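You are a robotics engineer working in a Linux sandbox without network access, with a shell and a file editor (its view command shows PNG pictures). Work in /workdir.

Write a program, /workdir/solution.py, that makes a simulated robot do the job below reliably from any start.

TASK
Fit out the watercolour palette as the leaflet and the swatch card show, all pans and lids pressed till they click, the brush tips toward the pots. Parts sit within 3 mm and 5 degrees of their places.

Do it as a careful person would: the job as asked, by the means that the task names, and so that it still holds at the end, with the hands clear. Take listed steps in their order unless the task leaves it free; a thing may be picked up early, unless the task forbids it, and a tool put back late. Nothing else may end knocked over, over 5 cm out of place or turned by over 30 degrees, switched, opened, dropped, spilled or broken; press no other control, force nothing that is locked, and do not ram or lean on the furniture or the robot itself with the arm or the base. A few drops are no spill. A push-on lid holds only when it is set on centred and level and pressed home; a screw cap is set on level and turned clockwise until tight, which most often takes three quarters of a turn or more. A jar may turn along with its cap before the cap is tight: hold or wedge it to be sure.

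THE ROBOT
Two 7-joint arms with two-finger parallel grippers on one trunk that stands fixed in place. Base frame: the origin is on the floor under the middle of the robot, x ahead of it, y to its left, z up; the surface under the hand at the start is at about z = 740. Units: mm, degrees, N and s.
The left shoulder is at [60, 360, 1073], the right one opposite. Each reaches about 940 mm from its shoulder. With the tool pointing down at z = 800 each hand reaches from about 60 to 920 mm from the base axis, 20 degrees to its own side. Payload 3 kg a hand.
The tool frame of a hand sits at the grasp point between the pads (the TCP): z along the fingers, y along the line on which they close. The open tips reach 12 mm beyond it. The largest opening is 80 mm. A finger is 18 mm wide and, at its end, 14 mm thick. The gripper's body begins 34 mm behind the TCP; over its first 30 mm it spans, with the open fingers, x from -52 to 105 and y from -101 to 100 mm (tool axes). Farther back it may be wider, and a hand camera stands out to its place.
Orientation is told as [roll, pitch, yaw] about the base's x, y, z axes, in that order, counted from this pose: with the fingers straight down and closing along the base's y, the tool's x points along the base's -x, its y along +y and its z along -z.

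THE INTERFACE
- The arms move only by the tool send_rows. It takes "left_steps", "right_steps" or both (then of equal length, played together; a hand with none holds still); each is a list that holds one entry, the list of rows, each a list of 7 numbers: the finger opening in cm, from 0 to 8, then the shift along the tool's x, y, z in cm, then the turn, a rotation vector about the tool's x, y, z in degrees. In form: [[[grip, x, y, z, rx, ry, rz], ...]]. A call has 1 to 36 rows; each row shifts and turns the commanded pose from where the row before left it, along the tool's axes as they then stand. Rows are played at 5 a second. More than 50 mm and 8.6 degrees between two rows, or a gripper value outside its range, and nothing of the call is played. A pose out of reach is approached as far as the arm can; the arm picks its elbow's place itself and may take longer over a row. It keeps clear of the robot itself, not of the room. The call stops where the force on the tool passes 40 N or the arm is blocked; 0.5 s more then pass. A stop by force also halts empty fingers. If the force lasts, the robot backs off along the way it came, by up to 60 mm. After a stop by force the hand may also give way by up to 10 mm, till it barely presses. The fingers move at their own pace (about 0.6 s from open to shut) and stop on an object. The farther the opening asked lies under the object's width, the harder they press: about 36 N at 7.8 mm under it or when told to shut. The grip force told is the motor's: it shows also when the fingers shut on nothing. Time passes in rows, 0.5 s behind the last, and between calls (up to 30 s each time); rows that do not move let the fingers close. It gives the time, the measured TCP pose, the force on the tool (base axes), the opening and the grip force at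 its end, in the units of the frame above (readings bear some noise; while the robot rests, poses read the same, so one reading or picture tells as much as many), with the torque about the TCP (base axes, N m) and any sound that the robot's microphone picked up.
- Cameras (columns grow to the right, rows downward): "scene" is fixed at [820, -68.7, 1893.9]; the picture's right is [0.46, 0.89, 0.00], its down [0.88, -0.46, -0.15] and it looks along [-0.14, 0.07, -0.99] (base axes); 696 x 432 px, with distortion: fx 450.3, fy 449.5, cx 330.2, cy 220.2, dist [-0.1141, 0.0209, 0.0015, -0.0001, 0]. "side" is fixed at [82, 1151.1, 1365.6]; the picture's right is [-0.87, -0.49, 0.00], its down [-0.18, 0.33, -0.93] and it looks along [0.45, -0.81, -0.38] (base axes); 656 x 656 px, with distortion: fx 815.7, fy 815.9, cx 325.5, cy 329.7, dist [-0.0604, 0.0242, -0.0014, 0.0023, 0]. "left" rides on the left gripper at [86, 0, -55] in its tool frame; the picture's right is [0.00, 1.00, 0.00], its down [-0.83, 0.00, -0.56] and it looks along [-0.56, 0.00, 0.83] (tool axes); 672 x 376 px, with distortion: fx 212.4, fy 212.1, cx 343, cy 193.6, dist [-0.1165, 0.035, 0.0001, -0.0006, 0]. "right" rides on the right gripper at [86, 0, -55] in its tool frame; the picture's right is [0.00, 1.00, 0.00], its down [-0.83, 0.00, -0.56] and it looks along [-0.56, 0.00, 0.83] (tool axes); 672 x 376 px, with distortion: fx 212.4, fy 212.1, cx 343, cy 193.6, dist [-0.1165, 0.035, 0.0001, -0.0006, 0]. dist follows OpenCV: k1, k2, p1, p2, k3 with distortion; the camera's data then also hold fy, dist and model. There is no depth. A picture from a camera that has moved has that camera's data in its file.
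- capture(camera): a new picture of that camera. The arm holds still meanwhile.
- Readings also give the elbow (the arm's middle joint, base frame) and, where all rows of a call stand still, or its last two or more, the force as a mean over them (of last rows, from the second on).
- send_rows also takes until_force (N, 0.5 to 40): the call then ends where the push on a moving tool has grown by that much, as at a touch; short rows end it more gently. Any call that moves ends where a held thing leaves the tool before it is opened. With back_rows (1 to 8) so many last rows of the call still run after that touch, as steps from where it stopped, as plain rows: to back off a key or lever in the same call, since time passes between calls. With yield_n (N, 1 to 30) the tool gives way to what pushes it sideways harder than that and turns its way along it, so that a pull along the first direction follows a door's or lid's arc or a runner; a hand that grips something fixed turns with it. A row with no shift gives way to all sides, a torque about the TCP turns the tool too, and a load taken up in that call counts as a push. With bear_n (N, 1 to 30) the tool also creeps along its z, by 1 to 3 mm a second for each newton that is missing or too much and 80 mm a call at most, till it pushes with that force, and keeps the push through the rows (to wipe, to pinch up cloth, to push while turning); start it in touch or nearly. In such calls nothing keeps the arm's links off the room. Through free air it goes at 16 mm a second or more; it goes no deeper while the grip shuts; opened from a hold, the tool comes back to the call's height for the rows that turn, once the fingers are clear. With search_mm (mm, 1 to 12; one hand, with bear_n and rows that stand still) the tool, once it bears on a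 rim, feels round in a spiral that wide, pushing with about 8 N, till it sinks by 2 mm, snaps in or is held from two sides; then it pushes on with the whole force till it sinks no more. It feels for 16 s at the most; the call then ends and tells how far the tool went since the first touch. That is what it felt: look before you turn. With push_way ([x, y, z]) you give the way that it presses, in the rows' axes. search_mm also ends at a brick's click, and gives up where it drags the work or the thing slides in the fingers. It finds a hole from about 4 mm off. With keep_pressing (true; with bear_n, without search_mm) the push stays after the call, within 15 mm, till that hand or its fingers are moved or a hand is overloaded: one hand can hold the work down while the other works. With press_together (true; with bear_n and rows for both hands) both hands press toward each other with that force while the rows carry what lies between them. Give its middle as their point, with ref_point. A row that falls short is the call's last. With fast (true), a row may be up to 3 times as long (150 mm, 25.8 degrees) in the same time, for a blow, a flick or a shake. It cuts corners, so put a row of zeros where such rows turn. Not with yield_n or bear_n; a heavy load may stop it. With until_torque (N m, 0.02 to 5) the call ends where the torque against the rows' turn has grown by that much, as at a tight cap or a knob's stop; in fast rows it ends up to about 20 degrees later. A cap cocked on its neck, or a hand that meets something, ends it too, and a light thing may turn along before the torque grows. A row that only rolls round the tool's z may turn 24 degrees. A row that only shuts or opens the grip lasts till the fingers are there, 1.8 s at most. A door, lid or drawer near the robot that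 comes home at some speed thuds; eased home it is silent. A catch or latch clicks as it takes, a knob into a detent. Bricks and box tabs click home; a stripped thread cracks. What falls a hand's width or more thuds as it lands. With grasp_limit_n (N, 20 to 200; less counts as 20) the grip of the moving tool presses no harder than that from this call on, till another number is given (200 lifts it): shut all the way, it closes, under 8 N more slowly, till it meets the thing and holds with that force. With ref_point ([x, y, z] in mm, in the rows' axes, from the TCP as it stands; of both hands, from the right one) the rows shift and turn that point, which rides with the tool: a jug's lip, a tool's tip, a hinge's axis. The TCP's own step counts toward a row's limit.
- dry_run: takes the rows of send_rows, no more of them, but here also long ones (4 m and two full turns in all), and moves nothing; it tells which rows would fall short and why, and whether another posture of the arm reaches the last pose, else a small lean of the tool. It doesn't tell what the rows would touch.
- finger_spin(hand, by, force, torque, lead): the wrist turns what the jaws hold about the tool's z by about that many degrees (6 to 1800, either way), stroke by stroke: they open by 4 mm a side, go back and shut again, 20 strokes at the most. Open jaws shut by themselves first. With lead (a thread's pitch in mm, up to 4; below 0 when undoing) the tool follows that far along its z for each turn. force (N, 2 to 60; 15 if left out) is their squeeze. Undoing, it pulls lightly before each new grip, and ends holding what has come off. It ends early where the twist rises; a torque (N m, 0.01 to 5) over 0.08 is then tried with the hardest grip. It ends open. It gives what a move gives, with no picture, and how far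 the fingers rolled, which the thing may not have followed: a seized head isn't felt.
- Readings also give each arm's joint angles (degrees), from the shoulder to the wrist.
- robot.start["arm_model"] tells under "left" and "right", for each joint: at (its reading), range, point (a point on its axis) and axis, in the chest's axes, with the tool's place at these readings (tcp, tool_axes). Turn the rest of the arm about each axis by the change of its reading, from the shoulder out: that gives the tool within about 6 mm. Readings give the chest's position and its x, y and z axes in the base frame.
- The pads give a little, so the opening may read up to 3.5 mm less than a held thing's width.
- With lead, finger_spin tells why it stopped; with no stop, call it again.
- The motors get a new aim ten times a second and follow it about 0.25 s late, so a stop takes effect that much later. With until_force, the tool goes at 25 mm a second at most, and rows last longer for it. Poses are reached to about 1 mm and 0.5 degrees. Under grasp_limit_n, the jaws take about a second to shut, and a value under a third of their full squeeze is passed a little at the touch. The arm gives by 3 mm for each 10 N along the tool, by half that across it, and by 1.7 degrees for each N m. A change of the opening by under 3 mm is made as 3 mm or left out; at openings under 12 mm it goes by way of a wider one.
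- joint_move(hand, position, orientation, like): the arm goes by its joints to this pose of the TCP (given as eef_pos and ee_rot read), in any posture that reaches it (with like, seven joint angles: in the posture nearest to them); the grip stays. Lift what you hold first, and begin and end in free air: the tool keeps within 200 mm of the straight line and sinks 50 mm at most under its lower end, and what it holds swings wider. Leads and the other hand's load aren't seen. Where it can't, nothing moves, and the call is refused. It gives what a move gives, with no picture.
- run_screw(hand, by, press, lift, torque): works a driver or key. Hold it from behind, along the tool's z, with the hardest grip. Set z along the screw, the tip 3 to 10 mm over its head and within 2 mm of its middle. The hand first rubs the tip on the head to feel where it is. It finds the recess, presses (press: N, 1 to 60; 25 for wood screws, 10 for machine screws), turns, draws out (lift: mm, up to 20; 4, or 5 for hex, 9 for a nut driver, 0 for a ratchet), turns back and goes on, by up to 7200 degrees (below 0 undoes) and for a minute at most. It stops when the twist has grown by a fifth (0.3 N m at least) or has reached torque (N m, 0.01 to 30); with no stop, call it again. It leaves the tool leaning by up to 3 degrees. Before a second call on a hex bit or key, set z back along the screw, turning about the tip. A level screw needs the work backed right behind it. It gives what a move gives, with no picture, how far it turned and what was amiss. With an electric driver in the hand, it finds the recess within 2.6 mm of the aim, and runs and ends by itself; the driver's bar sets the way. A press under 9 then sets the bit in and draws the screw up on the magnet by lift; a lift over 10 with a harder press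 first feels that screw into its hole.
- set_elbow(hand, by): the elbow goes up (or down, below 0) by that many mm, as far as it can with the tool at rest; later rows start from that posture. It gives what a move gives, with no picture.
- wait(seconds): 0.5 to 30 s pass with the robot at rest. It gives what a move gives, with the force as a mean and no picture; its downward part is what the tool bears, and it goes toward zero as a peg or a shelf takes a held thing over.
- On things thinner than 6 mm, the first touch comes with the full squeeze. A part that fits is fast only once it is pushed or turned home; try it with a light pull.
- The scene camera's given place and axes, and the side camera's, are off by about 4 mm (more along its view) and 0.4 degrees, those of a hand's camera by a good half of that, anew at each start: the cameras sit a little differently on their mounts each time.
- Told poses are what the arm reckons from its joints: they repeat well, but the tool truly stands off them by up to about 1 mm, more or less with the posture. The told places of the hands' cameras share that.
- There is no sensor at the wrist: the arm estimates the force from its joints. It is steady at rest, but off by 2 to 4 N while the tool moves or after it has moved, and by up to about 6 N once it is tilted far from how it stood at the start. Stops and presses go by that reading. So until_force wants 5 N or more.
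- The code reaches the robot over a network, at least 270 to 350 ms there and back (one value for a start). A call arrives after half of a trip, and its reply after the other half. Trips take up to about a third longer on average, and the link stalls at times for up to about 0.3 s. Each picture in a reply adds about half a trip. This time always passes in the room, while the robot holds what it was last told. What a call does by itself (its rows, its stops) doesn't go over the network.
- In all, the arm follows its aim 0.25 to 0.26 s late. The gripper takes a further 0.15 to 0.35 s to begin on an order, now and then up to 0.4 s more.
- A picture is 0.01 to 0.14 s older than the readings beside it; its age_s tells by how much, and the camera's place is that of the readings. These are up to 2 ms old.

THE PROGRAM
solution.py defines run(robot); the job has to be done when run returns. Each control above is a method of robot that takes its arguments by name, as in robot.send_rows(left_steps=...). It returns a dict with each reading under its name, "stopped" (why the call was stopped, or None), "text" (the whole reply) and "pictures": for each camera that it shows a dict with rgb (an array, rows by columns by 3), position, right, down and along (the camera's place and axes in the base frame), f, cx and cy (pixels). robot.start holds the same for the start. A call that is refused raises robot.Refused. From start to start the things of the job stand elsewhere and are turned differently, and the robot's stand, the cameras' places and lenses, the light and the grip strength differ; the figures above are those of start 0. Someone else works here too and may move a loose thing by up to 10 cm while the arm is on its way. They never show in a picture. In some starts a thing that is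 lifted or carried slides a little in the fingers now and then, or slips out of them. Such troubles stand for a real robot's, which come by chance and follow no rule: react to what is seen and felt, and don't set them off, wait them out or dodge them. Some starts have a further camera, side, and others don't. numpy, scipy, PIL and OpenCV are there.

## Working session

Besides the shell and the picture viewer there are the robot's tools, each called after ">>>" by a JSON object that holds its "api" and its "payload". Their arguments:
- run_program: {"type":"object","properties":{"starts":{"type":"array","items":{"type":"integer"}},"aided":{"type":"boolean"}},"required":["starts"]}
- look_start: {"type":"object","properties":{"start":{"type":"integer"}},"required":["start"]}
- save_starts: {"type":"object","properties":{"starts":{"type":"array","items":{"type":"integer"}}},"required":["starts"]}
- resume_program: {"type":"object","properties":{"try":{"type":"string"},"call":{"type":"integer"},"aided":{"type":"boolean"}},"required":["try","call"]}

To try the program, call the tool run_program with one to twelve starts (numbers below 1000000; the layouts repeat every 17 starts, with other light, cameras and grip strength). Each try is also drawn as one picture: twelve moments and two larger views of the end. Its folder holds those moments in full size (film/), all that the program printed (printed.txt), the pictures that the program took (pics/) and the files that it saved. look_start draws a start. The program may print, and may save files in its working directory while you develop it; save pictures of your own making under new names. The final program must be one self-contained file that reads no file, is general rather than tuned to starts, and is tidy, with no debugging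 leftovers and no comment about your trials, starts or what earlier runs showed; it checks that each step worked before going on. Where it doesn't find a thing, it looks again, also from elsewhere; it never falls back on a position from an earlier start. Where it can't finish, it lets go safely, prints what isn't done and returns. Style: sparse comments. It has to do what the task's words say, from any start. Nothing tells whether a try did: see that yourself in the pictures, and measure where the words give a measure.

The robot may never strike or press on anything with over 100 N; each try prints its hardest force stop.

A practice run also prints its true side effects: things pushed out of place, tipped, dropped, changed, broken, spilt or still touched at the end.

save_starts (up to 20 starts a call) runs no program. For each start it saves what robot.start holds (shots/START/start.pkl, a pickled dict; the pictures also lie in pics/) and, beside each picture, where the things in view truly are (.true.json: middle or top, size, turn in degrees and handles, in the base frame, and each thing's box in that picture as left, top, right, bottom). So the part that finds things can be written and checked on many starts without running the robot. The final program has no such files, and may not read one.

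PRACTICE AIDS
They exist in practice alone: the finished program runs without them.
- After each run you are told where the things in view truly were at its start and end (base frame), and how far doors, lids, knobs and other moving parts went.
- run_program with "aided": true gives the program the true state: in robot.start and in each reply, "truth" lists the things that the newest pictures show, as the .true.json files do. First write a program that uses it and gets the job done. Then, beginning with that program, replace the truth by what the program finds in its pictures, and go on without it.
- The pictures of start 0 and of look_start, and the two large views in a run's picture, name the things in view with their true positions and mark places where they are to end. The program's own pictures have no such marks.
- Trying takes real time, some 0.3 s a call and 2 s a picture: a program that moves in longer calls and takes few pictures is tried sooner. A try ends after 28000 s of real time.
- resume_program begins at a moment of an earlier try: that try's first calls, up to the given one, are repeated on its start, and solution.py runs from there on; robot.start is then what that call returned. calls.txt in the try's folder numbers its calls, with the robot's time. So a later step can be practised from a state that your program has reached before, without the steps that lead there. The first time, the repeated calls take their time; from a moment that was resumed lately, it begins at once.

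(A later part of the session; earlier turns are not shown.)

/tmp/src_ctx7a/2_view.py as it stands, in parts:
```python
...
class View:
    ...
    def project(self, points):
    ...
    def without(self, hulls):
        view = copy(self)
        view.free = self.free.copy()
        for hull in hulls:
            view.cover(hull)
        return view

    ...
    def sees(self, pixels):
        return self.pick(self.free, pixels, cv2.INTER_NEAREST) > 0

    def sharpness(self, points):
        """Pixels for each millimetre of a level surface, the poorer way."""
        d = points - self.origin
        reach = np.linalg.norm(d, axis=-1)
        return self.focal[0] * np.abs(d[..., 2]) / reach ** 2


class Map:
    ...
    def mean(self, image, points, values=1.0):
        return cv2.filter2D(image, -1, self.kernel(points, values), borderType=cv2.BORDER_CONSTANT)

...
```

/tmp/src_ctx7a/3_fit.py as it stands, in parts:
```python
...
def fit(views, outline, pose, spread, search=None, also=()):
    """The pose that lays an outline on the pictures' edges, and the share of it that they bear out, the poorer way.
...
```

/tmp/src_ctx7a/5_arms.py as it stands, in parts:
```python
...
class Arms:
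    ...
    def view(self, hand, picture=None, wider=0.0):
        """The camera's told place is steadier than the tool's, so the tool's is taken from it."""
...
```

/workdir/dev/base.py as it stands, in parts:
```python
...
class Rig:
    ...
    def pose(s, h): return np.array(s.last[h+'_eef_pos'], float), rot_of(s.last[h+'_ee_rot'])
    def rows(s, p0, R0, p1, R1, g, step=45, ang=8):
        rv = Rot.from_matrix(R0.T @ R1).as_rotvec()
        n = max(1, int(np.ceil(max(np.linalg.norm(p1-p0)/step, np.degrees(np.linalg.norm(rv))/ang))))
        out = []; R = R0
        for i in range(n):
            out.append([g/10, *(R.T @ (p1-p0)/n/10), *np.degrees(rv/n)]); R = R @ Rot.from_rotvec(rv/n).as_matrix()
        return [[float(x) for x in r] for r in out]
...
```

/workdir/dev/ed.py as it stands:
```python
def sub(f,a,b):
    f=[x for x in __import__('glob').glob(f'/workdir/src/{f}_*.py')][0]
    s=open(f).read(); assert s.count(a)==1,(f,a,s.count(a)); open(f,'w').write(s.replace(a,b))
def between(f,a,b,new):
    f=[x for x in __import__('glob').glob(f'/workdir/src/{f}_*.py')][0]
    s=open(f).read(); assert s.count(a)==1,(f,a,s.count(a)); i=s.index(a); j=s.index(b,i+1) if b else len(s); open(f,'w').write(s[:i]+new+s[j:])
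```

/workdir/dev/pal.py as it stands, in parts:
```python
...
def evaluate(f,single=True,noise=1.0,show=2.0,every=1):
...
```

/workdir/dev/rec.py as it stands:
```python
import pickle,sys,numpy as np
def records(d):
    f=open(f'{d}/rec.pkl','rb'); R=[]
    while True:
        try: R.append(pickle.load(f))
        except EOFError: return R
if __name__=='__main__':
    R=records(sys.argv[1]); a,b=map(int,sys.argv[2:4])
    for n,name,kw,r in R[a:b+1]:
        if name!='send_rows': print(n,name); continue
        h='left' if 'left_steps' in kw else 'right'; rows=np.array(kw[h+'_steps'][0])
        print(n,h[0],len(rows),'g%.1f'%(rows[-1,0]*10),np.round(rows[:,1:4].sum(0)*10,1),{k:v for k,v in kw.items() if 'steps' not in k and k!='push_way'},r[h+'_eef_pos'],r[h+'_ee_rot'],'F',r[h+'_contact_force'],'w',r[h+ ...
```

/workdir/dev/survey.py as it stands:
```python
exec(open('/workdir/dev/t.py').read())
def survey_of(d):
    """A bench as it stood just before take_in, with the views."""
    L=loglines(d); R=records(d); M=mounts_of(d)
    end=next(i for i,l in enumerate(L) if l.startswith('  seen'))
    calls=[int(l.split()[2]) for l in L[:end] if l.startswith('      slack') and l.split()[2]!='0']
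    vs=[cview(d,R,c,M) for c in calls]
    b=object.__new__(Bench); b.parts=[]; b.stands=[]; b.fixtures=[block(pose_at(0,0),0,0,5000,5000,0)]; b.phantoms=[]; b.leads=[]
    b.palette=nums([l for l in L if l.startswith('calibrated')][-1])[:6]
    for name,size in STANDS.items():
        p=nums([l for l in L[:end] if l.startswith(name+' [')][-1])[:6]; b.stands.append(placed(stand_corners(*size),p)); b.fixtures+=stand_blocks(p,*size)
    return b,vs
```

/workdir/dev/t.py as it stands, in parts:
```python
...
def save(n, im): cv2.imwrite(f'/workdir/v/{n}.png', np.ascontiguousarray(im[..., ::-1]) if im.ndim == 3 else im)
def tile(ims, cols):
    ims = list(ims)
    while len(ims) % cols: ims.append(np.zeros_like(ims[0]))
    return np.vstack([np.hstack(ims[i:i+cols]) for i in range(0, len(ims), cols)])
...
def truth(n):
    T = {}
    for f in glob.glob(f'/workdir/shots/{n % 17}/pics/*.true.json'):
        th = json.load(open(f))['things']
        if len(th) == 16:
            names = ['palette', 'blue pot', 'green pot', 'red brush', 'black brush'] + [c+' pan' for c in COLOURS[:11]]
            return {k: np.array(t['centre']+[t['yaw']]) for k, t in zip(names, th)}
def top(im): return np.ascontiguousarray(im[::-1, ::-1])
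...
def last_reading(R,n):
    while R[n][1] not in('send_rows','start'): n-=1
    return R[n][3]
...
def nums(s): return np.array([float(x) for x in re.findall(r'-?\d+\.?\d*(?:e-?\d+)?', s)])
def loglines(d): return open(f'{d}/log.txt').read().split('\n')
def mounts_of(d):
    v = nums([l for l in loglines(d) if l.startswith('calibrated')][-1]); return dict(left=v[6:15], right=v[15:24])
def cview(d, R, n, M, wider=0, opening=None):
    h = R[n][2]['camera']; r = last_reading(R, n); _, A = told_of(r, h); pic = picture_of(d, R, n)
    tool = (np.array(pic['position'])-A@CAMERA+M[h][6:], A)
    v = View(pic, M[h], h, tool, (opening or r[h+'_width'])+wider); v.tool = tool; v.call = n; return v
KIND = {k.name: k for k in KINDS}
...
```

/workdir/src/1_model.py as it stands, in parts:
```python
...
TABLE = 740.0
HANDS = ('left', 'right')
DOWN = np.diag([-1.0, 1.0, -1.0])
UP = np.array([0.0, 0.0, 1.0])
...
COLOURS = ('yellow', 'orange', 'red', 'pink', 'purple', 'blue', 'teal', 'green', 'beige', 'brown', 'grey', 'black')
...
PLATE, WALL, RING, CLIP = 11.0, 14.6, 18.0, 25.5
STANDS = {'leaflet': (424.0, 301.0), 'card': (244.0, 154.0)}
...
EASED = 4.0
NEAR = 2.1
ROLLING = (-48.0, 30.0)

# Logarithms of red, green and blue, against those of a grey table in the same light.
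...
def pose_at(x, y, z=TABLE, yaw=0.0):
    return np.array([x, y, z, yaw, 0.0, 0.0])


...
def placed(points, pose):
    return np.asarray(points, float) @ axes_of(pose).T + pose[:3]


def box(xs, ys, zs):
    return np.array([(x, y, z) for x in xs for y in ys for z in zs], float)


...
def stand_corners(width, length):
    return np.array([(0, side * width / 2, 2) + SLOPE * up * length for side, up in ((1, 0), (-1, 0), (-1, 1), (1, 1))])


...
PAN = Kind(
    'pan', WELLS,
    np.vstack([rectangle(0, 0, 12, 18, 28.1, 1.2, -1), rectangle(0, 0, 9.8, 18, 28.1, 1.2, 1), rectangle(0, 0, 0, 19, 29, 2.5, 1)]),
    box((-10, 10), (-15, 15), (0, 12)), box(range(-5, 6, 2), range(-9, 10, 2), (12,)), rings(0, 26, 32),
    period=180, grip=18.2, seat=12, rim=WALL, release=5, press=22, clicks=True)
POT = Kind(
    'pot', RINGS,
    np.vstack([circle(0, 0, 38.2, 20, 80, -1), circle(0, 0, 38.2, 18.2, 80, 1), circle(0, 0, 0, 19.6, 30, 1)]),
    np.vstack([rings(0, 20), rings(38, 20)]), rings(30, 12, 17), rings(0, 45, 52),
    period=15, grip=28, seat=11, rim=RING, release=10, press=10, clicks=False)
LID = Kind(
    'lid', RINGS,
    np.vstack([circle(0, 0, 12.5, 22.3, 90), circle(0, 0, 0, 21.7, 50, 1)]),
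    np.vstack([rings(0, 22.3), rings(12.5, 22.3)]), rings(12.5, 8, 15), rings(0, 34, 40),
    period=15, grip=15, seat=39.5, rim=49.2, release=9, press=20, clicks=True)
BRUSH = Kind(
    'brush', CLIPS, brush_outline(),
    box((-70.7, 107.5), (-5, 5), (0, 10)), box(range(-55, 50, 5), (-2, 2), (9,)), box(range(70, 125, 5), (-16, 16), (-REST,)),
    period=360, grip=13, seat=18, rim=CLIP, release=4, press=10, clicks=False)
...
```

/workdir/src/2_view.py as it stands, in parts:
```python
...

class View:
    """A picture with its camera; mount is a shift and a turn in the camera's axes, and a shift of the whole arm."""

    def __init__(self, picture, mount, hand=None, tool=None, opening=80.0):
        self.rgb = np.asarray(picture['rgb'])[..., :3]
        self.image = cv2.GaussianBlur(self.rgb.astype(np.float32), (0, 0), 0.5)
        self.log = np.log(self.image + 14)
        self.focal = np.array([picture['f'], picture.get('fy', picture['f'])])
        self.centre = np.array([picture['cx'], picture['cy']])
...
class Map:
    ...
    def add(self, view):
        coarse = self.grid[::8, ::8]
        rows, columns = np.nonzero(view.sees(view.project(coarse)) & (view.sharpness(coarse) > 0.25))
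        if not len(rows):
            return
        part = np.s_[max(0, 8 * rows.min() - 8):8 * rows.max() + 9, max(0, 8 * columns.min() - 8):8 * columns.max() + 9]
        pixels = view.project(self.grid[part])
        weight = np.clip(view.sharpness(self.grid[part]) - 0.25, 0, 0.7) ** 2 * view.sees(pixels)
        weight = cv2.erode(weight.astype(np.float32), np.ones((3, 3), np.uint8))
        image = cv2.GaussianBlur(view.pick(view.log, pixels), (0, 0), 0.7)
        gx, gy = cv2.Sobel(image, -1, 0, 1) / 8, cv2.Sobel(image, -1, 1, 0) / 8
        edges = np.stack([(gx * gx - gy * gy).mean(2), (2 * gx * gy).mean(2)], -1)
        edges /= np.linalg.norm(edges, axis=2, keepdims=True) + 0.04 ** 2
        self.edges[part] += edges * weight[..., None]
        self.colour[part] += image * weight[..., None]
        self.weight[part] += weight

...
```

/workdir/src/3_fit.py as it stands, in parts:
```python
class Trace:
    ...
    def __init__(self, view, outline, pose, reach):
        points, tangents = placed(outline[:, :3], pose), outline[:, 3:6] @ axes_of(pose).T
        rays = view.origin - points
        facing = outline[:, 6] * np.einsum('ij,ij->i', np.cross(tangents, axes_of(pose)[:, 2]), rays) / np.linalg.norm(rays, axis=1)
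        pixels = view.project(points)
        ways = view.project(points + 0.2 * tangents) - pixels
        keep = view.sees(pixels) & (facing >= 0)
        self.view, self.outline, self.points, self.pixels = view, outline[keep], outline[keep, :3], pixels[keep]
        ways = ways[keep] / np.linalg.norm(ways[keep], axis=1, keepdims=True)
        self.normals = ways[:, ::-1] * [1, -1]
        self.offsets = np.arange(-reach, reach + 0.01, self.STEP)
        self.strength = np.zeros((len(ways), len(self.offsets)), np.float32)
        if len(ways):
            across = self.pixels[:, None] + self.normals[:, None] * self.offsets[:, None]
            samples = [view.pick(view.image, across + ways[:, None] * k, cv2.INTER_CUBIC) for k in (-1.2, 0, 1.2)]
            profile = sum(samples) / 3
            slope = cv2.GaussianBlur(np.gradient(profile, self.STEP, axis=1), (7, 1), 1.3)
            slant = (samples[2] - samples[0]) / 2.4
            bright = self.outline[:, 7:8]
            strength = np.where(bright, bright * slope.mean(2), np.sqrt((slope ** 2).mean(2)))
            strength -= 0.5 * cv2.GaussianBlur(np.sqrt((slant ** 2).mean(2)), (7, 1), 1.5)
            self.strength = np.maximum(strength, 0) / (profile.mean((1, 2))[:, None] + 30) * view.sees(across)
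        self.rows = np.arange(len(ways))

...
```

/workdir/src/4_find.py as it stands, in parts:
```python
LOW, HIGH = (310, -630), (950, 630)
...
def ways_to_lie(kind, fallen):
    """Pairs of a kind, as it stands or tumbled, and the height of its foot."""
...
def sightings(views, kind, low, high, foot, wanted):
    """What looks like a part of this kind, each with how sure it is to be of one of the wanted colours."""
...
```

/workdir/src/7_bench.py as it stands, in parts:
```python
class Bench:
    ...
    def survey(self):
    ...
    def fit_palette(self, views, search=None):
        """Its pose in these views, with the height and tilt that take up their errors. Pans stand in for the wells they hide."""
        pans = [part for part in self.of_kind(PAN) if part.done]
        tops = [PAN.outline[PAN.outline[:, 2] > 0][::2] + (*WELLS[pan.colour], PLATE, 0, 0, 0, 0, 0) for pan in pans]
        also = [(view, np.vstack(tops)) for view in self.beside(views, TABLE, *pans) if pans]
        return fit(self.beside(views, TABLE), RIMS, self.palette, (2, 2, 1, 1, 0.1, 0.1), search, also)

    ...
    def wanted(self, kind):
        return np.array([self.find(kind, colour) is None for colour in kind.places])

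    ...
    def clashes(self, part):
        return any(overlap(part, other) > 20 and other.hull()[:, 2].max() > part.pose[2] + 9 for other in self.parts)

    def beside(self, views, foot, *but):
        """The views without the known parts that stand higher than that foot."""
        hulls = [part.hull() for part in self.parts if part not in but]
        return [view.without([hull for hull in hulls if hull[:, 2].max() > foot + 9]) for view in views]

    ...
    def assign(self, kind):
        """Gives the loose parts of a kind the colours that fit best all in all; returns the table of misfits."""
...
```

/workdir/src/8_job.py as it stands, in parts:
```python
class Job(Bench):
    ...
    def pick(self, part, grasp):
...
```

>>> {"api": "run_program", "payload": {"starts": [26,30]}}

```text
start 26: the program ran to its end; ended at 939 s after 488 calls; force stops 0; side effects: none; picture: runs/019_start26/film.png
truly, at the start (base frame, mm): watercolour palette middle [537.0, 20.0, 753.0], turned -83.0 degrees; water pot middle [833.0, -452.0, 759.0], turned 171.0 degrees; water pot middle [747.0, -275.0, 759.0], turned -77.0 degrees; watercolour brush middle [770.0, 299.0, 758.0], turned -90.0 degrees; watercolour brush middle [730.0, 299.0, 758.0], turned -90.0 degrees; watercolour pan middle [560.0, -194.0, 746.0], turned -54.0 degrees; watercolour pan middle [461.0, 392.0, 746.0], turned -87.0 degrees; watercolour pan middle [624.0, -281.0, 746.0], turned 4.0 degrees; watercolour pan middle [650.0, 218.0, 746.0], turned -86.0 degrees; watercolour pan middle [750.0, 65.0, 746.0], turned -116.0 degrees; watercolour pan middle [472.0, -382.0, 746.0], turned 90.0 degrees; watercolour pan middle [521.0, 341.0, 746.0], turned -125.0 degrees; watercolour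 pan middle [738.0, -447.0, 746.0], turned 66.0 degrees; watercolour pan middle [700.0, -123.0, 746.0], turned 150.0 degrees; watercolour pan middle [752.0, 422.0, 746.0], turned 50.0 degrees; watercolour pan middle [540.0, 263.0, 746.0], turned 10.0 degrees
truly, at the end (base frame, mm): watercolour palette middle [538.0, 20.0, 753.0], turned -83.0 degrees; water pot middle [602.0, -69.0, 770.0], turned 179.0 degrees; water pot middle [542.0, -77.0, 770.0], turned -57.0 degrees; watercolour brush middle [489.0, 35.0, 763.0], turned -83.0 degrees; watercolour brush middle [462.0, 31.0, 763.0], turned -83.0 degrees; watercolour pan middle [575.0, 142.0, 757.0], turned -83.0 degrees; watercolour pan middle [578.0, 115.0, 757.0], turned -83.0 degrees; watercolour pan middle [582.0, 88.0, 757.0], turned 97.0 degrees; watercolour pan middle [585.0, 62.0, 757.0], turned -83.0 degrees; watercolour pan middle [589.0, 35.0, 757.0], turned -82.0 degrees; watercolour pan middle [592.0, 8.0, 757.0], turned 97.0 degrees; watercolour pan middle [521.0, 135.0, 757.0], turned -83.0 degrees; watercolour pan middle [525.0, 108.0, 757.0], turned 96.0 degrees; watercolour pan middle [528.0, 82.0, 757.0], turned 97.0 degrees; watercolour pan middle [532.0, 55.0, 757.0], turned 97.0 degrees; watercolour pan middle [535.0, 28.0, 757.0], turned 97.0 degrees
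green pot: stopped in row 6 (right hand): the held thing left the tool; the commanded pose is now the measured one
green pot: the green pot is not in the hand
END [] 18 938.4

start 30: the program ran to its end; ended at 2200 s after 968 calls; force stops 0; side effects: none; picture: runs/019_start30/film.png
truly, at the start (base frame, mm): watercolour palette middle [494.0, 35.0, 753.0], turned -157.0 degrees; water pot middle [616.0, -367.0, 759.0], turned 8.0 degrees; water pot middle [454.0, -392.0, 759.0], turned -102.0 degrees; watercolour brush middle [806.0, 318.0, 758.0], turned -109.0 degrees; watercolour brush middle [769.0, 331.0, 758.0], turned -109.0 degrees; watercolour pan middle [721.0, -253.0, 746.0], turned 26.0 degrees; watercolour pan middle [559.0, 440.0, 746.0], turned -44.0 degrees; watercolour pan middle [693.0, -320.0, 746.0], turned -82.0 degrees; watercolour pan middle [614.0, 259.0, 746.0], turned 167.0 degrees; watercolour pan middle [543.0, 225.0, 746.0], turned -65.0 degrees; watercolour pan middle [619.0, -276.0, 746.0], turned -91.0 degrees; watercolour pan middle [575.0, 333.0, 746.0], turned 18.0 degrees; watercolour pan middle [521.0, -228.0, 746.0], turned -179.0 degrees; watercolour pan middle [561.0, -481.0, 746.0], turned -135.0 degrees; watercolour pan middle [769.0, 63.0, 746.0], turned 19.0 degrees; watercolour pan middle [613.0, 384.0, 746.0], turned -28.0 degrees
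truly, at the end (base frame, mm): watercolour palette middle [494.0, 35.0, 753.0], turned -157.0 degrees; water pot middle [426.0, -51.0, 770.0], turned 49.0 degrees; water pot middle [402.0, 4.0, 770.0], turned -94.0 degrees; watercolour brush middle [492.0, 85.0, 763.0], turned -157.0 degrees; watercolour brush middle [481.0, 111.0, 763.0], turned -157.0 degrees; watercolour pan middle [721.0, -253.0, 746.0], turned 26.0 degrees; watercolour pan middle [596.0, 23.0, 757.0], turned 23.0 degrees; watercolour pan middle [571.0, 12.0, 757.0], turned -157.0 degrees; watercolour pan middle [547.0, 2.0, 757.0], turned -156.0 degrees; watercolour pan middle [522.0, -9.0, 757.0], turned 23.0 degrees; watercolour pan middle [497.0, -20.0, 757.0], turned 23.0 degrees; watercolour pan middle [600.0, 83.0, 757.0], turned 23.0 degrees; watercolour pan middle [575.0, 73.0, 757.0], turned -156.0 degrees; watercolour pan middle [550.0, 62.0, 757.0], turned -156.0 degrees; watercolour pan middle [525.0, 51.0, 757.0], turned 23.0 degrees; watercolour pan middle [500.0, 40.0, 757.0], turned 23.0 degrees
not done: the yellow pan
END [] 17 2200.1
```

```bash
cd /workdir; grep -n -A14 "seen pan . \[ 7[0-3][0-9]\.[0-9]* *-2[456]" runs/019_start30/log.txt | grep "seen\|confirm\|identified" | cut -c1-200 | head -40; grep -c "seen" runs/019_start30/log.txt; grep -n "seen" runs/019_start30/log.txt | sed -n 17,50p | cut -c1-150
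```

```text
117:  seen pan 0 [ 722.7  -253.62  740.     24.09] 0.5 [0.18 0.4  1.62] 1
125-    confirm None pan [82, 84, 87] [ 719.81 -252.54  740.     24.89    0.      0.  ] moved [-2.89  1.08  0.    0.8 ] 0.25
126-  identified 0 [ 722.7  -253.62  740.     24.09    0.      0.  ] [-0.08] 1.62
127-  seen pan 0 [ 827.72 -567.18  740.     90.85] 0.46 [0.3  0.25 1.74] 1
71
74:  seen pan 0 [613.94 384.37 740.   152.58] 0.81 [0.31 0.57 1.41] 2
86:  seen pan 0 [ 939.66 -296.25  740.     -0.9 ] 0.55 [0.23 0.43 2.33] 1
97:  seen pan 0 [ 939.52 -515.85  740.      1.05] 0.54 [0.15 0.4  0.11] 1
107:  seen pan 0 [ 939.25 -267.61  740.     -0.7 ] 0.51 [0.22 0.38 1.78] 1
117:  seen pan 0 [ 722.7  -253.62  740.     24.09] 0.5 [0.18 0.4  1.62] 1
127:  seen pan 0 [ 827.72 -567.18  740.     90.85] 0.46 [0.3  0.25 1.74] 1
137:  seen pan 0 [ 825.57 -531.71  740.     -1.04] 0.45 [0.19 0.28 0.37] 1
172:  seen pan 0 [ 681.29 -354.06  740.    178.01] 0.5 [0.18 0.47 3.  ] 1
784:  seen pan 0 [588.9   22.71 764.    24.88] 0.58 [0.53 0.59 5.38] 1
794:  seen pan 1 [613.45 -59.45 740.    29.08] 0.54 [0.14 0.42 0.29] 1
804:  seen pan 2 [511.98 147.62 754.6  107.29] 0.52 [0.12 0.42 0.23] 1
816:  seen pan 1 [544.   125.12 764.   156.33] 0.51 [0.19 0.38 1.26] 1
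826:  seen pan 2 [449.17  81.1  764.    45.18] 0.49 [0.2  0.33 0.64] 1
836:  seen pan 1 [576.05  74.48 764.    -2.39] 0.49 [0.28 0.42 2.79] 1
859:  seen pan 2 [536.75  -8.05 764.    24.59] 0.55 [0.52 0.6  5.93] 1
871:  seen pan 0 [518.3  -14.62 759.    24.32] 0.44 [ 0.58  0.68 11.1 ] 1
891:  seen pan 2 [491.33  -9.23 764.    23.56] 0.81 [0.68 0.8  8.58] 1
902:  seen pan 2 [515.56   1.38 764.    23.31] 0.73 [0.6  0.63 4.92] 1
913:  seen pan 2 [519.39  58.01 764.    22.59] 0.71 [0.6  0.69 6.46] 1
925:  seen pan 2 [536.98  10.89 764.    23.55] 0.58 [0.59 0.58 4.89] 1
936:  seen pan 2 [540.23  66.55 764.    24.84] 0.54 [0.38 0.64 4.81] 1
947:  seen pan 1 [504.21  54.23 764.     2.98] 0.49 [0.23 0.36 0.37] 1
969:  seen pan 1 [ 663.37 -383.44  740.    179.88] 0.48 [0.19 0.44 2.84] 1
979:  seen pan 2 [ 681.62 -390.62  740.    175.34] 0.45 [0.16 0.44 3.08] 1
989:  seen pan 1 [ 683.3  -573.04  740.    102.  ] 0.43 [0.24 0.27 1.75] 1
999:  seen pan 1 [ 722.59 -386.75  740.     40.05] 0.42 [0.13 0.32 0.54] 1
1009:  seen pan 1 [ 638.25 -395.53  740.    109.76] 0.42 [0.13 0.3  0.36] 1
1019:  seen pan 1 [ 651.85 -402.07  740.    102.38] 0.4 [0.15 0.26 0.25] 1
1034:  seen pan 2 [550.48  -9.69 764.    30.34] 0.47 [0.5  0.54 5.93] 1
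1044:  seen pan 2 [481.63  13.72 764.    23.74] 0.45 [0.17 0.71 2.93] 1
1056:  seen pan 1 [663.8    6.92 751.   144.37] 0.43 [0.16 0.28 0.04] 1
1067:  seen pan 2 [505.21 -31.01 764.    23.1 ] 0.41 [0.59 0.69 9.82] 1
1082:  seen pan 2 [549.98  12.77 764.    25.52] 0.76 [0.58 0.67 4.78] 1
1093:  seen pan 1 [623.53  41.75 751.    22.16] 0.75 [0.55 0.64 1.7 ] 1
```

```bash
cd /workdir; cat > /tmp/t14.py <<'E'
exec(open('/workdir/dev/t.py').read())
d='runs/019_start30'; R=records(d); M=mounts_of(d); pose=pose_at(721,-253,TABLE,26); ims=[]
for n,r in enumerate(R):
    if r[1]=='capture' and r[2]['camera'] in HANDS:
        v=cview(d,R,n,M)
        if v.sees(v.project(pose[None,None,:3])).all() and v.sharpness(pose[:3])>.62:
            k=v.focal[0]/np.linalg.norm(v.origin-pose[:3]); c=v.project(pose[:3]+UP*6); s=int(70*k)
            im=top(cv2.resize(cv2.getRectSubPix(v.rgb,(s,s),tuple(map(float,c))),(220,220),interpolation=cv2.INTER_CUBIC))
            p,sh=fit([v],PAN.outline,pose,(2,2,0,4,0,0),(3,3,2))
            cv2.putText(im,f'{n} {sh:.2f} {np.linalg.norm((p-pose)[:2]):.1f}',(3,14),0,.5,(255,0,0)); ims.append(im)
print(len(ims)); save('a',tile(ims[:32],8))
E
python /tmp/t14.py
```

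```text
23
```

View /workdir/v/a.png

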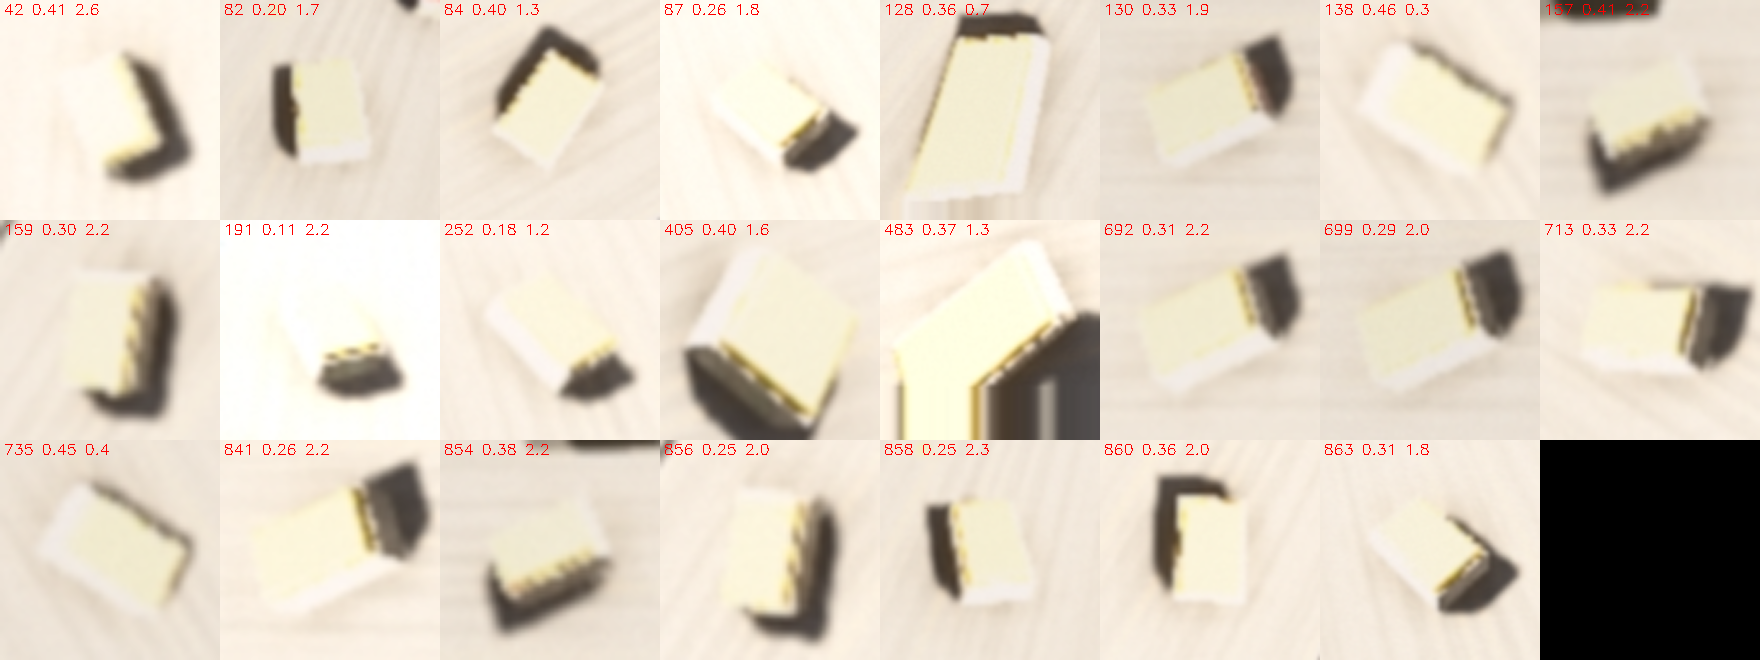

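```bash
cd /workdir; cat > /tmp/e3.py <<'E'
exec(open('/workdir/dev/ed.py').read())
sub(2,"class View:",'''def glare_gain(level):
    """Cameras flatten the contrast of what is nearly white; this makes up for it."""
    return np.maximum((level + 30) / (GA - GB * level), 1)


class View:''')
sub(2,"""        edges = np.stack([(gx * gx - gy * gy).mean(2), (2 * gx * gy).mean(2)], -1)
""","""        edges = np.stack([(gx * gx - gy * gy).mean(2), (2 * gx * gy).mean(2)], -1) * glare_gain(np.exp(image.mean(2)) - 14)[..., None] ** 2
""")
sub(3,"""            self.strength = np.maximum(strength, 0) / (profile.mean((1, 2))[:, None] + 30) * view.sees(across)""",
"""            level = profile.mean((1, 2))[:, None]
            self.strength = np.maximum(strength, 0) * glare_gain(level) / (level + 30) * view.sees(across)""")
sub(1,"NEAR = 2.1\n","NEAR = 2.1\nGA, GB = 430, 1.45\n")
E
python /tmp/e3.py; cat > dev/t_survey.py <<'E'
exec(open('/workdir/dev/survey.py').read())
def note(*a): pass
def test(d):
    n=int(d.split('start')[1]); T=truth(n); b,vs=survey_of(d); vs=[v.without(b.stands) for v in vs]
    pal=placed(box((-145,145),(-92,92),(0,PLATE)),b.palette); out=''
    for kind in (BRUSH,POT,LID,PAN):
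        found=[]
        for way,foot in ways_to_lie(kind,False):
            clear=b.beside([v.without([pal]) for v in vs],TABLE+foot); found+=sightings(clear,way,LOW,HIGH,TABLE+foot,b.wanted(kind))
        found.sort(key=lambda f:-f[0]); S=[]; rest=[]
        for s,p in found:
            if b.clashes(p): continue
            if len(S)<len(kind.places): S.append((s,p)); b.parts.append(p)
            else: rest.append(s)
        b.assign(kind); bad=[]; errs=[]
        for s,p in S:
            if p.name in T:
                c=placed((18.4,0,0),p.pose) if kind is BRUSH else p.pose; e=np.linalg.norm(c[:2]-T[p.name][:2]); errs.append(e)
                if e>6: bad.append((p.name,p.pose[:2].round(),round(float(s),2)))
        out+=f" | {kind.name} {' '.join(f'{s:.2f}' for s,_ in S[-2:])} >{max(rest,default=0):.2f}"+(f' e{max(errs):.1f}' if errs else '')+(f' BAD{bad}' if bad else '')
    print(d[5:],out,flush=True)
GA,GB=map(float,sys.argv[1:3])
for d in sorted(glob.glob(sys.argv[3] if len(sys.argv)>3 else 'runs/01[3-8]_start*')): test(d)
E
(python dev/t_survey.py 1e4 0 > /tmp/s0.txt 2>&1 &) ; time python dev/t_survey.py 430 1.45 > /tmp/s1.txt 2>&1; sleep 8; cat /tmp/s0.txt; echo; cat /tmp/s1.txt
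```

```text
013_start5  | brush 1.43 1.41 >0.40 e0.3 | pot 1.25 1.13 >0.23 e0.9 | lid 1.47 0.99 >0.30 | pan 1.22 0.81 >0.50 e0.9
013_start6  | brush 1.13 1.11 >0.59 e1.7 | pot 1.16 1.05 >0.54 e2.1 | lid 1.33 1.05 >0.44 | pan 1.21 0.69 >0.61 e2.4
014_start18  | brush 1.22 1.17 >0.36 e0.9 | pot 1.40 1.16 >0.50 e1.5 | lid 1.23 0.81 >0.49 | pan 0.76 0.71 >0.52 e1.9
014_start19  | brush 1.37 1.33 >0.59 e1.4 | pot 1.22 1.19 >0.37 e1.8 | lid 1.07 0.87 >0.27 | pan 1.14 0.77 >0.56 e1.7
014_start20  | brush 1.26 0.99 >0.38 e1.2 | pot 1.10 1.04 >0.51 e3.3 | lid 1.26 1.01 >0.39 | pan 0.73 0.56 >0.55 e165.5 BAD[('beige pan', array([ 662., -297.]), 0.87), ('yellow pan', array([ 636., -359.]), 0.73), ('pink pan', array([691., 223.]), 0.56)]
015_start0  | brush 1.41 1.27 >0.49 e2.1 | pot 1.13 1.11 >0.25 e1.3 | lid 1.24 1.12 >0.21 | pan 1.13 0.76 >0.72 e2.0
015_start19  | brush 1.40 1.31 >0.62 e1.3 | pot 1.20 1.18 >0.39 e1.2 | lid 1.05 0.89 >0.21 | pan 1.14 0.73 >0.55 e2.0
016_start21  | brush 1.42 1.33 >0.44 e1.0 | pot 1.23 1.22 >0.44 e0.6 | lid 1.40 1.16 >0.27 | pan 1.15 0.88 >0.51 e2.4
016_start22  | brush 1.33 1.20 >0.49 e1.6 | pot 1.17 1.07 >0.23 e1.2 | lid 1.26 1.09 >0.41 | pan 1.22 1.03 >0.87 e1.5
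017_start23  | brush 1.26 1.20 >0.33 e1.5 | pot 1.34 1.13 >0.69 e1.6 | lid 1.34 1.05 >0.26 | pan 1.23 0.93 >0.60 e1.6
017_start24  | brush 1.21 1.08 >0.00 e0.4 | pot 1.28 1.00 >0.75 e1.8 | lid 1.14 0.97 >0.23 | pan 1.14 1.14 >0.65 e2.7
018_start25  | brush 1.36 1.24 >0.46 e0.9 | pot 1.10 1.02 >0.47 e0.7 | lid 1.09 0.89 >0.32 | pan 0.96 0.75 >0.65 e1.7
018_start26  | brush 1.09 1.03 >0.16 e1.3 | pot 1.27 1.06 >0.54 e1.8 | lid 1.24 1.05 >0.38 | pan 0.99 0.68 >0.62 e2.7
018_start27  | brush 1.34 1.24 >0.43 e0.9 | pot 1.15 0.99 >0.65 e2.1 | lid 1.39 1.20 >0.44 | pan 1.13 0.93 >0.61 e1.9
018_start28  | brush 1.12 1.11 >0.53 e1.2 | pot 1.30 1.26 >0.50 e0.9 | lid 1.30 1.23 >0.45 | pan 1.17 0.88 >0.57 e1.4
018_start29  | brush 1.15 1.13 >0.37 e1.6 | pot 1.14 1.05 >0.56 e2.0 | lid 1.38 1.10 >0.43 | pan 0.90 0.84 >0.63 e2.2
018_start30  | brush 1.12 0.90 >0.51 e2.2 | pot 1.19 1.04 >0.44 e0.8 | lid 1.21 0.86 >0.24 | pan 0.94 0.53 >0.53 e199.1 BAD[('yellow pan', array([ 911., -313.]), 0.53)]

013_start5  | brush 1.43 1.41 >0.40 e0.3 | pot 1.25 1.13 >0.32 e0.9 | lid 1.47 0.99 >0.37 | pan 1.22 0.81 >0.57 e0.9
013_start6  | brush 1.13 1.11 >0.67 e1.7 | pot 1.28 1.05 >0.54 e2.1 | lid 1.33 1.05 >0.49 | pan 1.21 1.01 >0.61 e2.4
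014_start18  | brush 1.25 1.23 >0.47 e1.0 | pot 1.40 1.20 >0.57 e1.4 | lid 1.39 0.87 >0.58 | pan 1.09 1.05 >0.54 e1.9
014_start19  | brush 1.37 1.33 >0.66 e1.4 | pot 1.25 1.24 >0.47 e1.6 | lid 1.36 1.16 >0.32 | pan 1.14 0.77 >0.56 e1.6
014_start20  | brush 1.26 1.00 >0.44 e1.2 | pot 1.20 1.05 >0.53 e3.3 | lid 1.33 1.19 >0.42 | pan 0.95 0.86 >0.58 e69.6 BAD[('beige pan', array([ 662., -296.]), 1.27), ('yellow pan', array([ 638., -361.]), 1.14)]
015_start0  | brush 1.41 1.27 >0.47 e2.1 | pot 1.13 1.11 >0.25 e1.3 | lid 1.24 1.12 >0.21 | pan 1.25 0.79 >0.73 e1.9
015_start19  | brush 1.40 1.31 >0.74 e1.3 | pot 1.25 1.23 >0.51 e1.2 | lid 1.34 1.19 >0.34 | pan 1.14 0.73 >0.58 e2.0
016_start21  | brush 1.42 1.33 >0.46 e1.0 | pot 1.23 1.22 >0.44 e0.6 | lid 1.40 1.16 >0.33 | pan 1.15 0.88 >0.52 e2.4
016_start22  | brush 1.33 1.20 >0.49 e1.6 | pot 1.17 1.07 >0.24 e1.2 | lid 1.26 1.10 >0.42 | pan 1.26 1.04 >0.87 e1.7
017_start23  | brush 1.26 1.20 >0.33 e1.5 | pot 1.35 1.13 >0.70 e1.6 | lid 1.35 1.05 >0.26 | pan 1.23 0.93 >0.60 e1.6
017_start24  | brush 1.21 1.08 >0.00 e0.4 | pot 1.34 1.00 >0.87 e1.9 | lid 1.25 1.02 >0.32 | pan 1.16 1.14 >0.65 e2.7
018_start25  | brush 1.38 1.25 >0.49 e0.9 | pot 1.11 1.02 >0.50 e0.7 | lid 1.20 0.98 >0.41 | pan 0.99 0.84 >0.65 e1.7
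018_start26  | brush 1.13 1.07 >0.24 e1.3 | pot 1.28 1.06 >0.56 e1.8 | lid 1.25 1.18 >0.38 | pan 1.10 0.96 >0.63 e2.7
018_start27  | brush 1.34 1.24 >0.56 e0.9 | pot 1.25 1.00 >0.65 e2.0 | lid 1.39 1.20 >0.52 | pan 1.30 1.03 >0.62 e1.9
018_start28  | brush 1.12 1.11 >0.53 e1.2 | pot 1.30 1.26 >0.50 e0.9 | lid 1.32 1.23 >0.46 | pan 1.17 0.88 >0.57 e1.3
018_start29  | brush 1.17 1.13 >0.40 e1.6 | pot 1.15 1.05 >0.57 e2.0 | lid 1.43 1.15 >0.48 | pan 1.12 1.05 >0.63 e2.2
018_start30  | brush 1.14 0.91 >0.52 e2.1 | pot 1.19 1.04 >0.54 e0.8 | lid 1.21 1.14 >0.29 | pan 0.94 0.69 >0.60 e1.4
real	7m59.098s
user	7m41.406s
sys	0m9.966s
```

```bash
cd /workdir; cat > /tmp/t15.py <<'E'
exec(open('/workdir/dev/pal.py').read())
for GA,GB in ((1e4,0),(430,1.45),(440,1.55)):
    print(GA); evaluate(lambda b,vs:b.fit_palette(vs,(4,4,1))); evaluate(lambda b,vs:b.fit_palette(vs),single=False,noise=.4)
    r=evaluate(lambda b,vs:b.fit_palette(vs,(4,4,1)),noise=20,show=1e9,every=2); S=[x[4] for x in r if x[3]>4]; print('wrong shares',np.percentile(S,[10,50,75,90,97,100]))
    d='runs/019_start30'; R=records(d); M=mounts_of(d); pose=pose_at(722.7,-253.6,TABLE,24)
    print('yellow',[ (lambda f:(f[0][[0,1,3]]-(721,-253,26),round(f[1],2)))(fit([cview(d,R,n,M) for n in ns],PAN.outline,pose,(2,2,0,4,0,0),(4,4,4))) for ns in ((82,84,87),(858,860,863))])
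E
python /tmp/t15.py; grep -n "colours\|^STEP\|TROUBLE" runs/014_start20/log.txt | head -12 | cut -c1-200
```

```text
10000.0
n 286 median 0.58 p90 1.25 >1.5: 16 >2: 6 >3: 1 share [0.48 0.54 0.61 0.71]
    u med/p90/p97 [0.39 1.   1.39] v [0.24 0.87 1.53]
    [('013_start6', 2), ('018_start26', 2), ('018_start27', 1), ('018_start29', 1)]
n 261 median 0.53 p90 1.11 >1.5: 7 >2: 1 >3: 0 share [0.33 0.48 0.56 0.68]
    u med/p90/p97 [0.35 0.73 1.01] v [0.25 0.92 1.32]
    [('018_start26', 1)]
n 143 median 21.61 p90 39.24 >1.5: 136 >2: 136 >3: 136 share [0.05 0.07 0.1  0.17]
    u med/p90/p97 [12.44 26.97 33.39] v [11.28 31.47 41.85]
    []
wrong shares [0.1  0.16 0.21 0.3  0.35 0.49]
yellow [(array([-1.22,  0.53, -1.15]), np.float64(0.25)), (array([-0.95,  0.62, -0.37]), np.float64(0.28))]
430
n 286 median 0.58 p90 1.27 >1.5: 16 >2: 6 >3: 1 share [0.52 0.56 0.62 0.72]
    u med/p90/p97 [0.39 1.   1.4 ] v [0.24 0.87 1.53]
    [('013_start6', 2), ('018_start26', 2), ('018_start27', 1), ('018_start29', 1)]
n 261 median 0.52 p90 1.11 >1.5: 7 >2: 0 >3: 0 share [0.33 0.5  0.57 0.68]
    u med/p90/p97 [0.35 0.73 1.01] v [0.25 0.91 1.33]
    []
n 143 median 21.72 p90 39.23 >1.5: 136 >2: 136 >3: 136 share [0.05 0.07 0.1  0.18]
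    u med/p90/p97 [11.72 26.9  33.84] v [11.27 30.17 45.05]
    []
wrong shares [0.1  0.17 0.22 0.32 0.37 0.51]
yellow [(array([-1.08,  0.05, -0.21]), np.float64(0.37)), (array([-0.96,  0.35, -0.11]), np.float64(0.45))]
440
n 286 median 0.58 p90 1.25 >1.5: 16 >2: 6 >3: 1 share [0.53 0.56 0.62 0.72]
    u med/p90/p97 [0.39 1.   1.4 ] v [0.24 0.87 1.53]
    [('013_start6', 2), ('018_start26', 2), ('018_start27', 1), ('018_start29', 1)]
n 261 median 0.53 p90 1.11 >1.5: 7 >2: 1 >3: 0 share [0.33 0.5  0.58 0.69]
    u med/p90/p97 [0.35 0.73 1.  ] v [0.25 0.93 1.34]
    [('018_start26', 1)]
n 143 median 21.74 p90 39.19 >1.5: 136 >2: 136 >3: 136 share [0.05 0.07 0.11 0.18]
    u med/p90/p97 [11.72 26.93 33.98] v [11.32 30.16 45.02]
    []
wrong shares [0.1  0.18 0.22 0.32 0.37 0.52]
yellow [(array([-1.07,  0.01, -0.24]), np.float64(0.4)), (array([-0.94,  0.3 , -0.07]), np.float64(0.48))]
135:  colours [('black', 0.4, 2.8), ('brown', 0.4, 3.3), ('beige', 1.6, 0.2), ('grey', 0.1, 1.7), ('yellow', 2.1, 0.2), ('pink', 1.7, 1.6)]
147:  colours [('black', 0.2, 3.1), ('brown', 0.4, 3.3), ('beige', 1.6, 0.2), ('grey', 0.1, 1.7), ('yellow', 2.1, 0.2), ('pink', 1.7, 1.6)]
155:  colours [('black', 0.2, 3.1), ('brown', 0.4, 3.6), ('yellow', 2.3, 0.2), ('grey', 0.1, 2.2), ('beige', 0.9, 0.2), ('pink', 1.7, 2.2)]
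169:  colours [('black', 0.2, 3.0), ('brown', 0.4, 3.6), ('yellow', 2.3, 0.2), ('grey', 0.1, 2.1), ('beige', 0.9, 0.2), ('pink', 1.7, 2.1)]
170:STEP yellow pan 208.2 ('right', 0, 0, 0, array([698.7 ,  12.57, 752.  , 449.53]))
213:  colours [('black', 0.2, 3.0), ('brown', 0.4, 3.6), ('grey', 0.1, 2.1), ('beige', 0.9, 2.7), ('pink', 1.7, 2.1)]
214:  colours [('black', 0.2, 3.0), ('brown', 0.4, 3.6), ('grey', 0.1, 2.1), ('beige', 0.9, 2.7), ('pink', 1.7, 2.1)]
215:STEP orange pan 247.0 ('right', 0, 0, 0, array([698.43, -14.57, 752.  , 449.33]))
256:  colours [('black', 0.2, 3.0), ('brown', 0.4, 3.6), ('grey', 0.1, 2.1), ('beige', 0.9, 2.7), ('pink', 1.7, 2.1)]
257:  colours [('black', 0.2, 3.0), ('brown', 0.4, 3.6), ('grey', 0.1, 2.1), ('beige', 0.9, 2.7), ('pink', 1.7, 2.1)]
258:STEP red pan 279.4 ('right', 180, 10, 0, array([610.  ,  90.  , 740.  , 172.49]))
285:  colours [('black', 0.2, 3.0), ('brown', 0.4, 3.6), ('grey', 0.1, 2.1), ('beige', 0.9, 2.7), ('pink', 1.7, 2.1)]
```

```bash
cd /workdir; python - <<'E'
exec(open('/workdir/dev/ed.py').read())
sub(1,"GA, GB = 430, 1.45\n","")
sub(2,"(GA - GB * level)","(440 - 1.55 * level)")
E
sed -i 's/^GA,GB=.*//; s/sys.argv\[3\] if len(sys.argv)>3/sys.argv[1] if len(sys.argv)>1/' dev/t_survey.py
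cat > dev/mkcol.py <<'E'
exec(open('/workdir/dev/t.py').read())
out=[]
for d in sorted(glob.glob('runs/01[3-9]_start*')+glob.glob('runs/02*_start*')):
    if not glob.glob(d+'/log.txt'): continue
    n0=int(d.split('start')[1]); T=truth(n0); R=records(d); M=mounts_of(d); L=loglines(d)
    P={c:pose_at(*T[c+' pan'][:2],TABLE,T[c+' pan'][3]) for c in COLOURS[:11]}
    name=None; picked={}; inhand=[]
    for l in L:
        w=l.split()
        if l.startswith('STEP') and w[2] in KIND: name=(w[1],w[2]); g=nums(l.split("',")[1]) if "'," in l else None
        if l.startswith('    confirm black pan') and name==('black','pan') and 'black' not in P: P['black']=pose_at(*nums(l.split(']')[1])[:4])
        if l.startswith('      slack') and w[2].isdigit(): last=int(w[2])
        if l.startswith('    gripped') and name and name[1]=='pan': picked.setdefault(name[0],last); off=nums(l.split('offset')[1]); k=0
        if l.startswith('    in hand') and name and name[1]=='pan' and nums(l)[-1]>.4: inhand.append((int(w[2]),name[0],off,g[0],k)); k+=1
    ih={x[0]:x for x in inhand}; stands=[]
    for name,size in STANDS.items():
        stands.append(placed(stand_corners(*size),nums([l for l in L if l.startswith(name+' [')][-1])[:6]))
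    for n,r in enumerate(R):
        if r[1]!='capture' or r[2]['camera'] not in HANDS: continue
        v=cview(d,R,n,M)
        def take(c,pose,mode,v):
            patch,around=(v.project(placed(p,pose)) for p in (PAN.patch,PAN.around)); patch,around=patch[v.sees(patch)],around[v.sees(around)]
            if len(patch)<12 or len(around)<8: return
            k=v.focal[0]/np.linalg.norm(v.origin-pose[:3]); s=int(60*k); c0=v.project(pose[:3]+UP*9)
            out.append(dict(d=d[5:],n=n,c=c,mode=mode,patch=v.pick(v.image,patch),around=v.pick(v.image,around),sharp=float(v.sharpness(pose[:3])),
                white=np.percentile(v.image[::3,::3].reshape(-1,3),99.5,axis=0),crop=top(cv2.resize(cv2.getRectSubPix(v.rgb,(s,s),tuple(map(float,c0))),(64,64))),ray=(v.origin-pose[:3])/np.linalg.norm(v.origin-pose[:3])))
        if n in ih:
            _,c,off,g0,k=ih[n]; p,A=v.tool; yaw=Rotation.from_matrix(A@DOWN).as_euler('ZYX',degrees=True)[0]-g0
            take(c,pose_at(*(p+A@off-UP*6),yaw),f'hand{min(k,2)}',v)
        if last_reading(R,n)[v.hand+'_width']<25: continue
        v=v.without(stands)
        for c,pose in P.items():
            if n>picked.get(c,1e9) or v.sharpness(pose[:3])<.42 or not v.sees(v.project(pose[None,None,:3])).all(): continue
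            p,sh=fit([v],PAN.outline,pose,(2,2,0,2,0,0),(2,2,0))
            if sh>.22 and np.linalg.norm(p[:2]-pose[:2])<4: take(c,p,'hover' if n==picked.get(c) else 'table',v)
    print(d,len(out),flush=True)
pickle.dump(out,open('/tmp/col.pkl','wb'))
E
time python dev/mkcol.py | tail -3
cat > /tmp/t16.py <<'E'
exec(open('/workdir/dev/t.py').read())
C=pickle.load(open('/tmp/col.pkl','rb')); rows=[]
for d in ('014_start20','019_start30','018_start26','018_start29','013_start6'):
  for c in ('yellow','beige','orange','pink','grey'):
    X=[x for x in C if x['d']==d and x['c']==c]; t=sorted([x for x in X if x['mode']=='table'],key=lambda x:-x['sharp'])[:14]
    z=np.zeros((64,64,3),np.uint8); r=[x['crop'] for x in t]; r+=[z]*(15-len(r))
    for m in ('hover','hand0','hand1','hand2'): r+=([x['crop'] for x in X if x['mode']==m]+[z])[:1]
    rows.append(np.hstack(r))
save('a',np.vstack(rows))
E
python /tmp/t16.py
```

```text
runs/018_start30 2641
runs/019_start26 2775
runs/019_start30 3005
real	1m20.977s
user	1m8.548s
sys	0m5.892s
```

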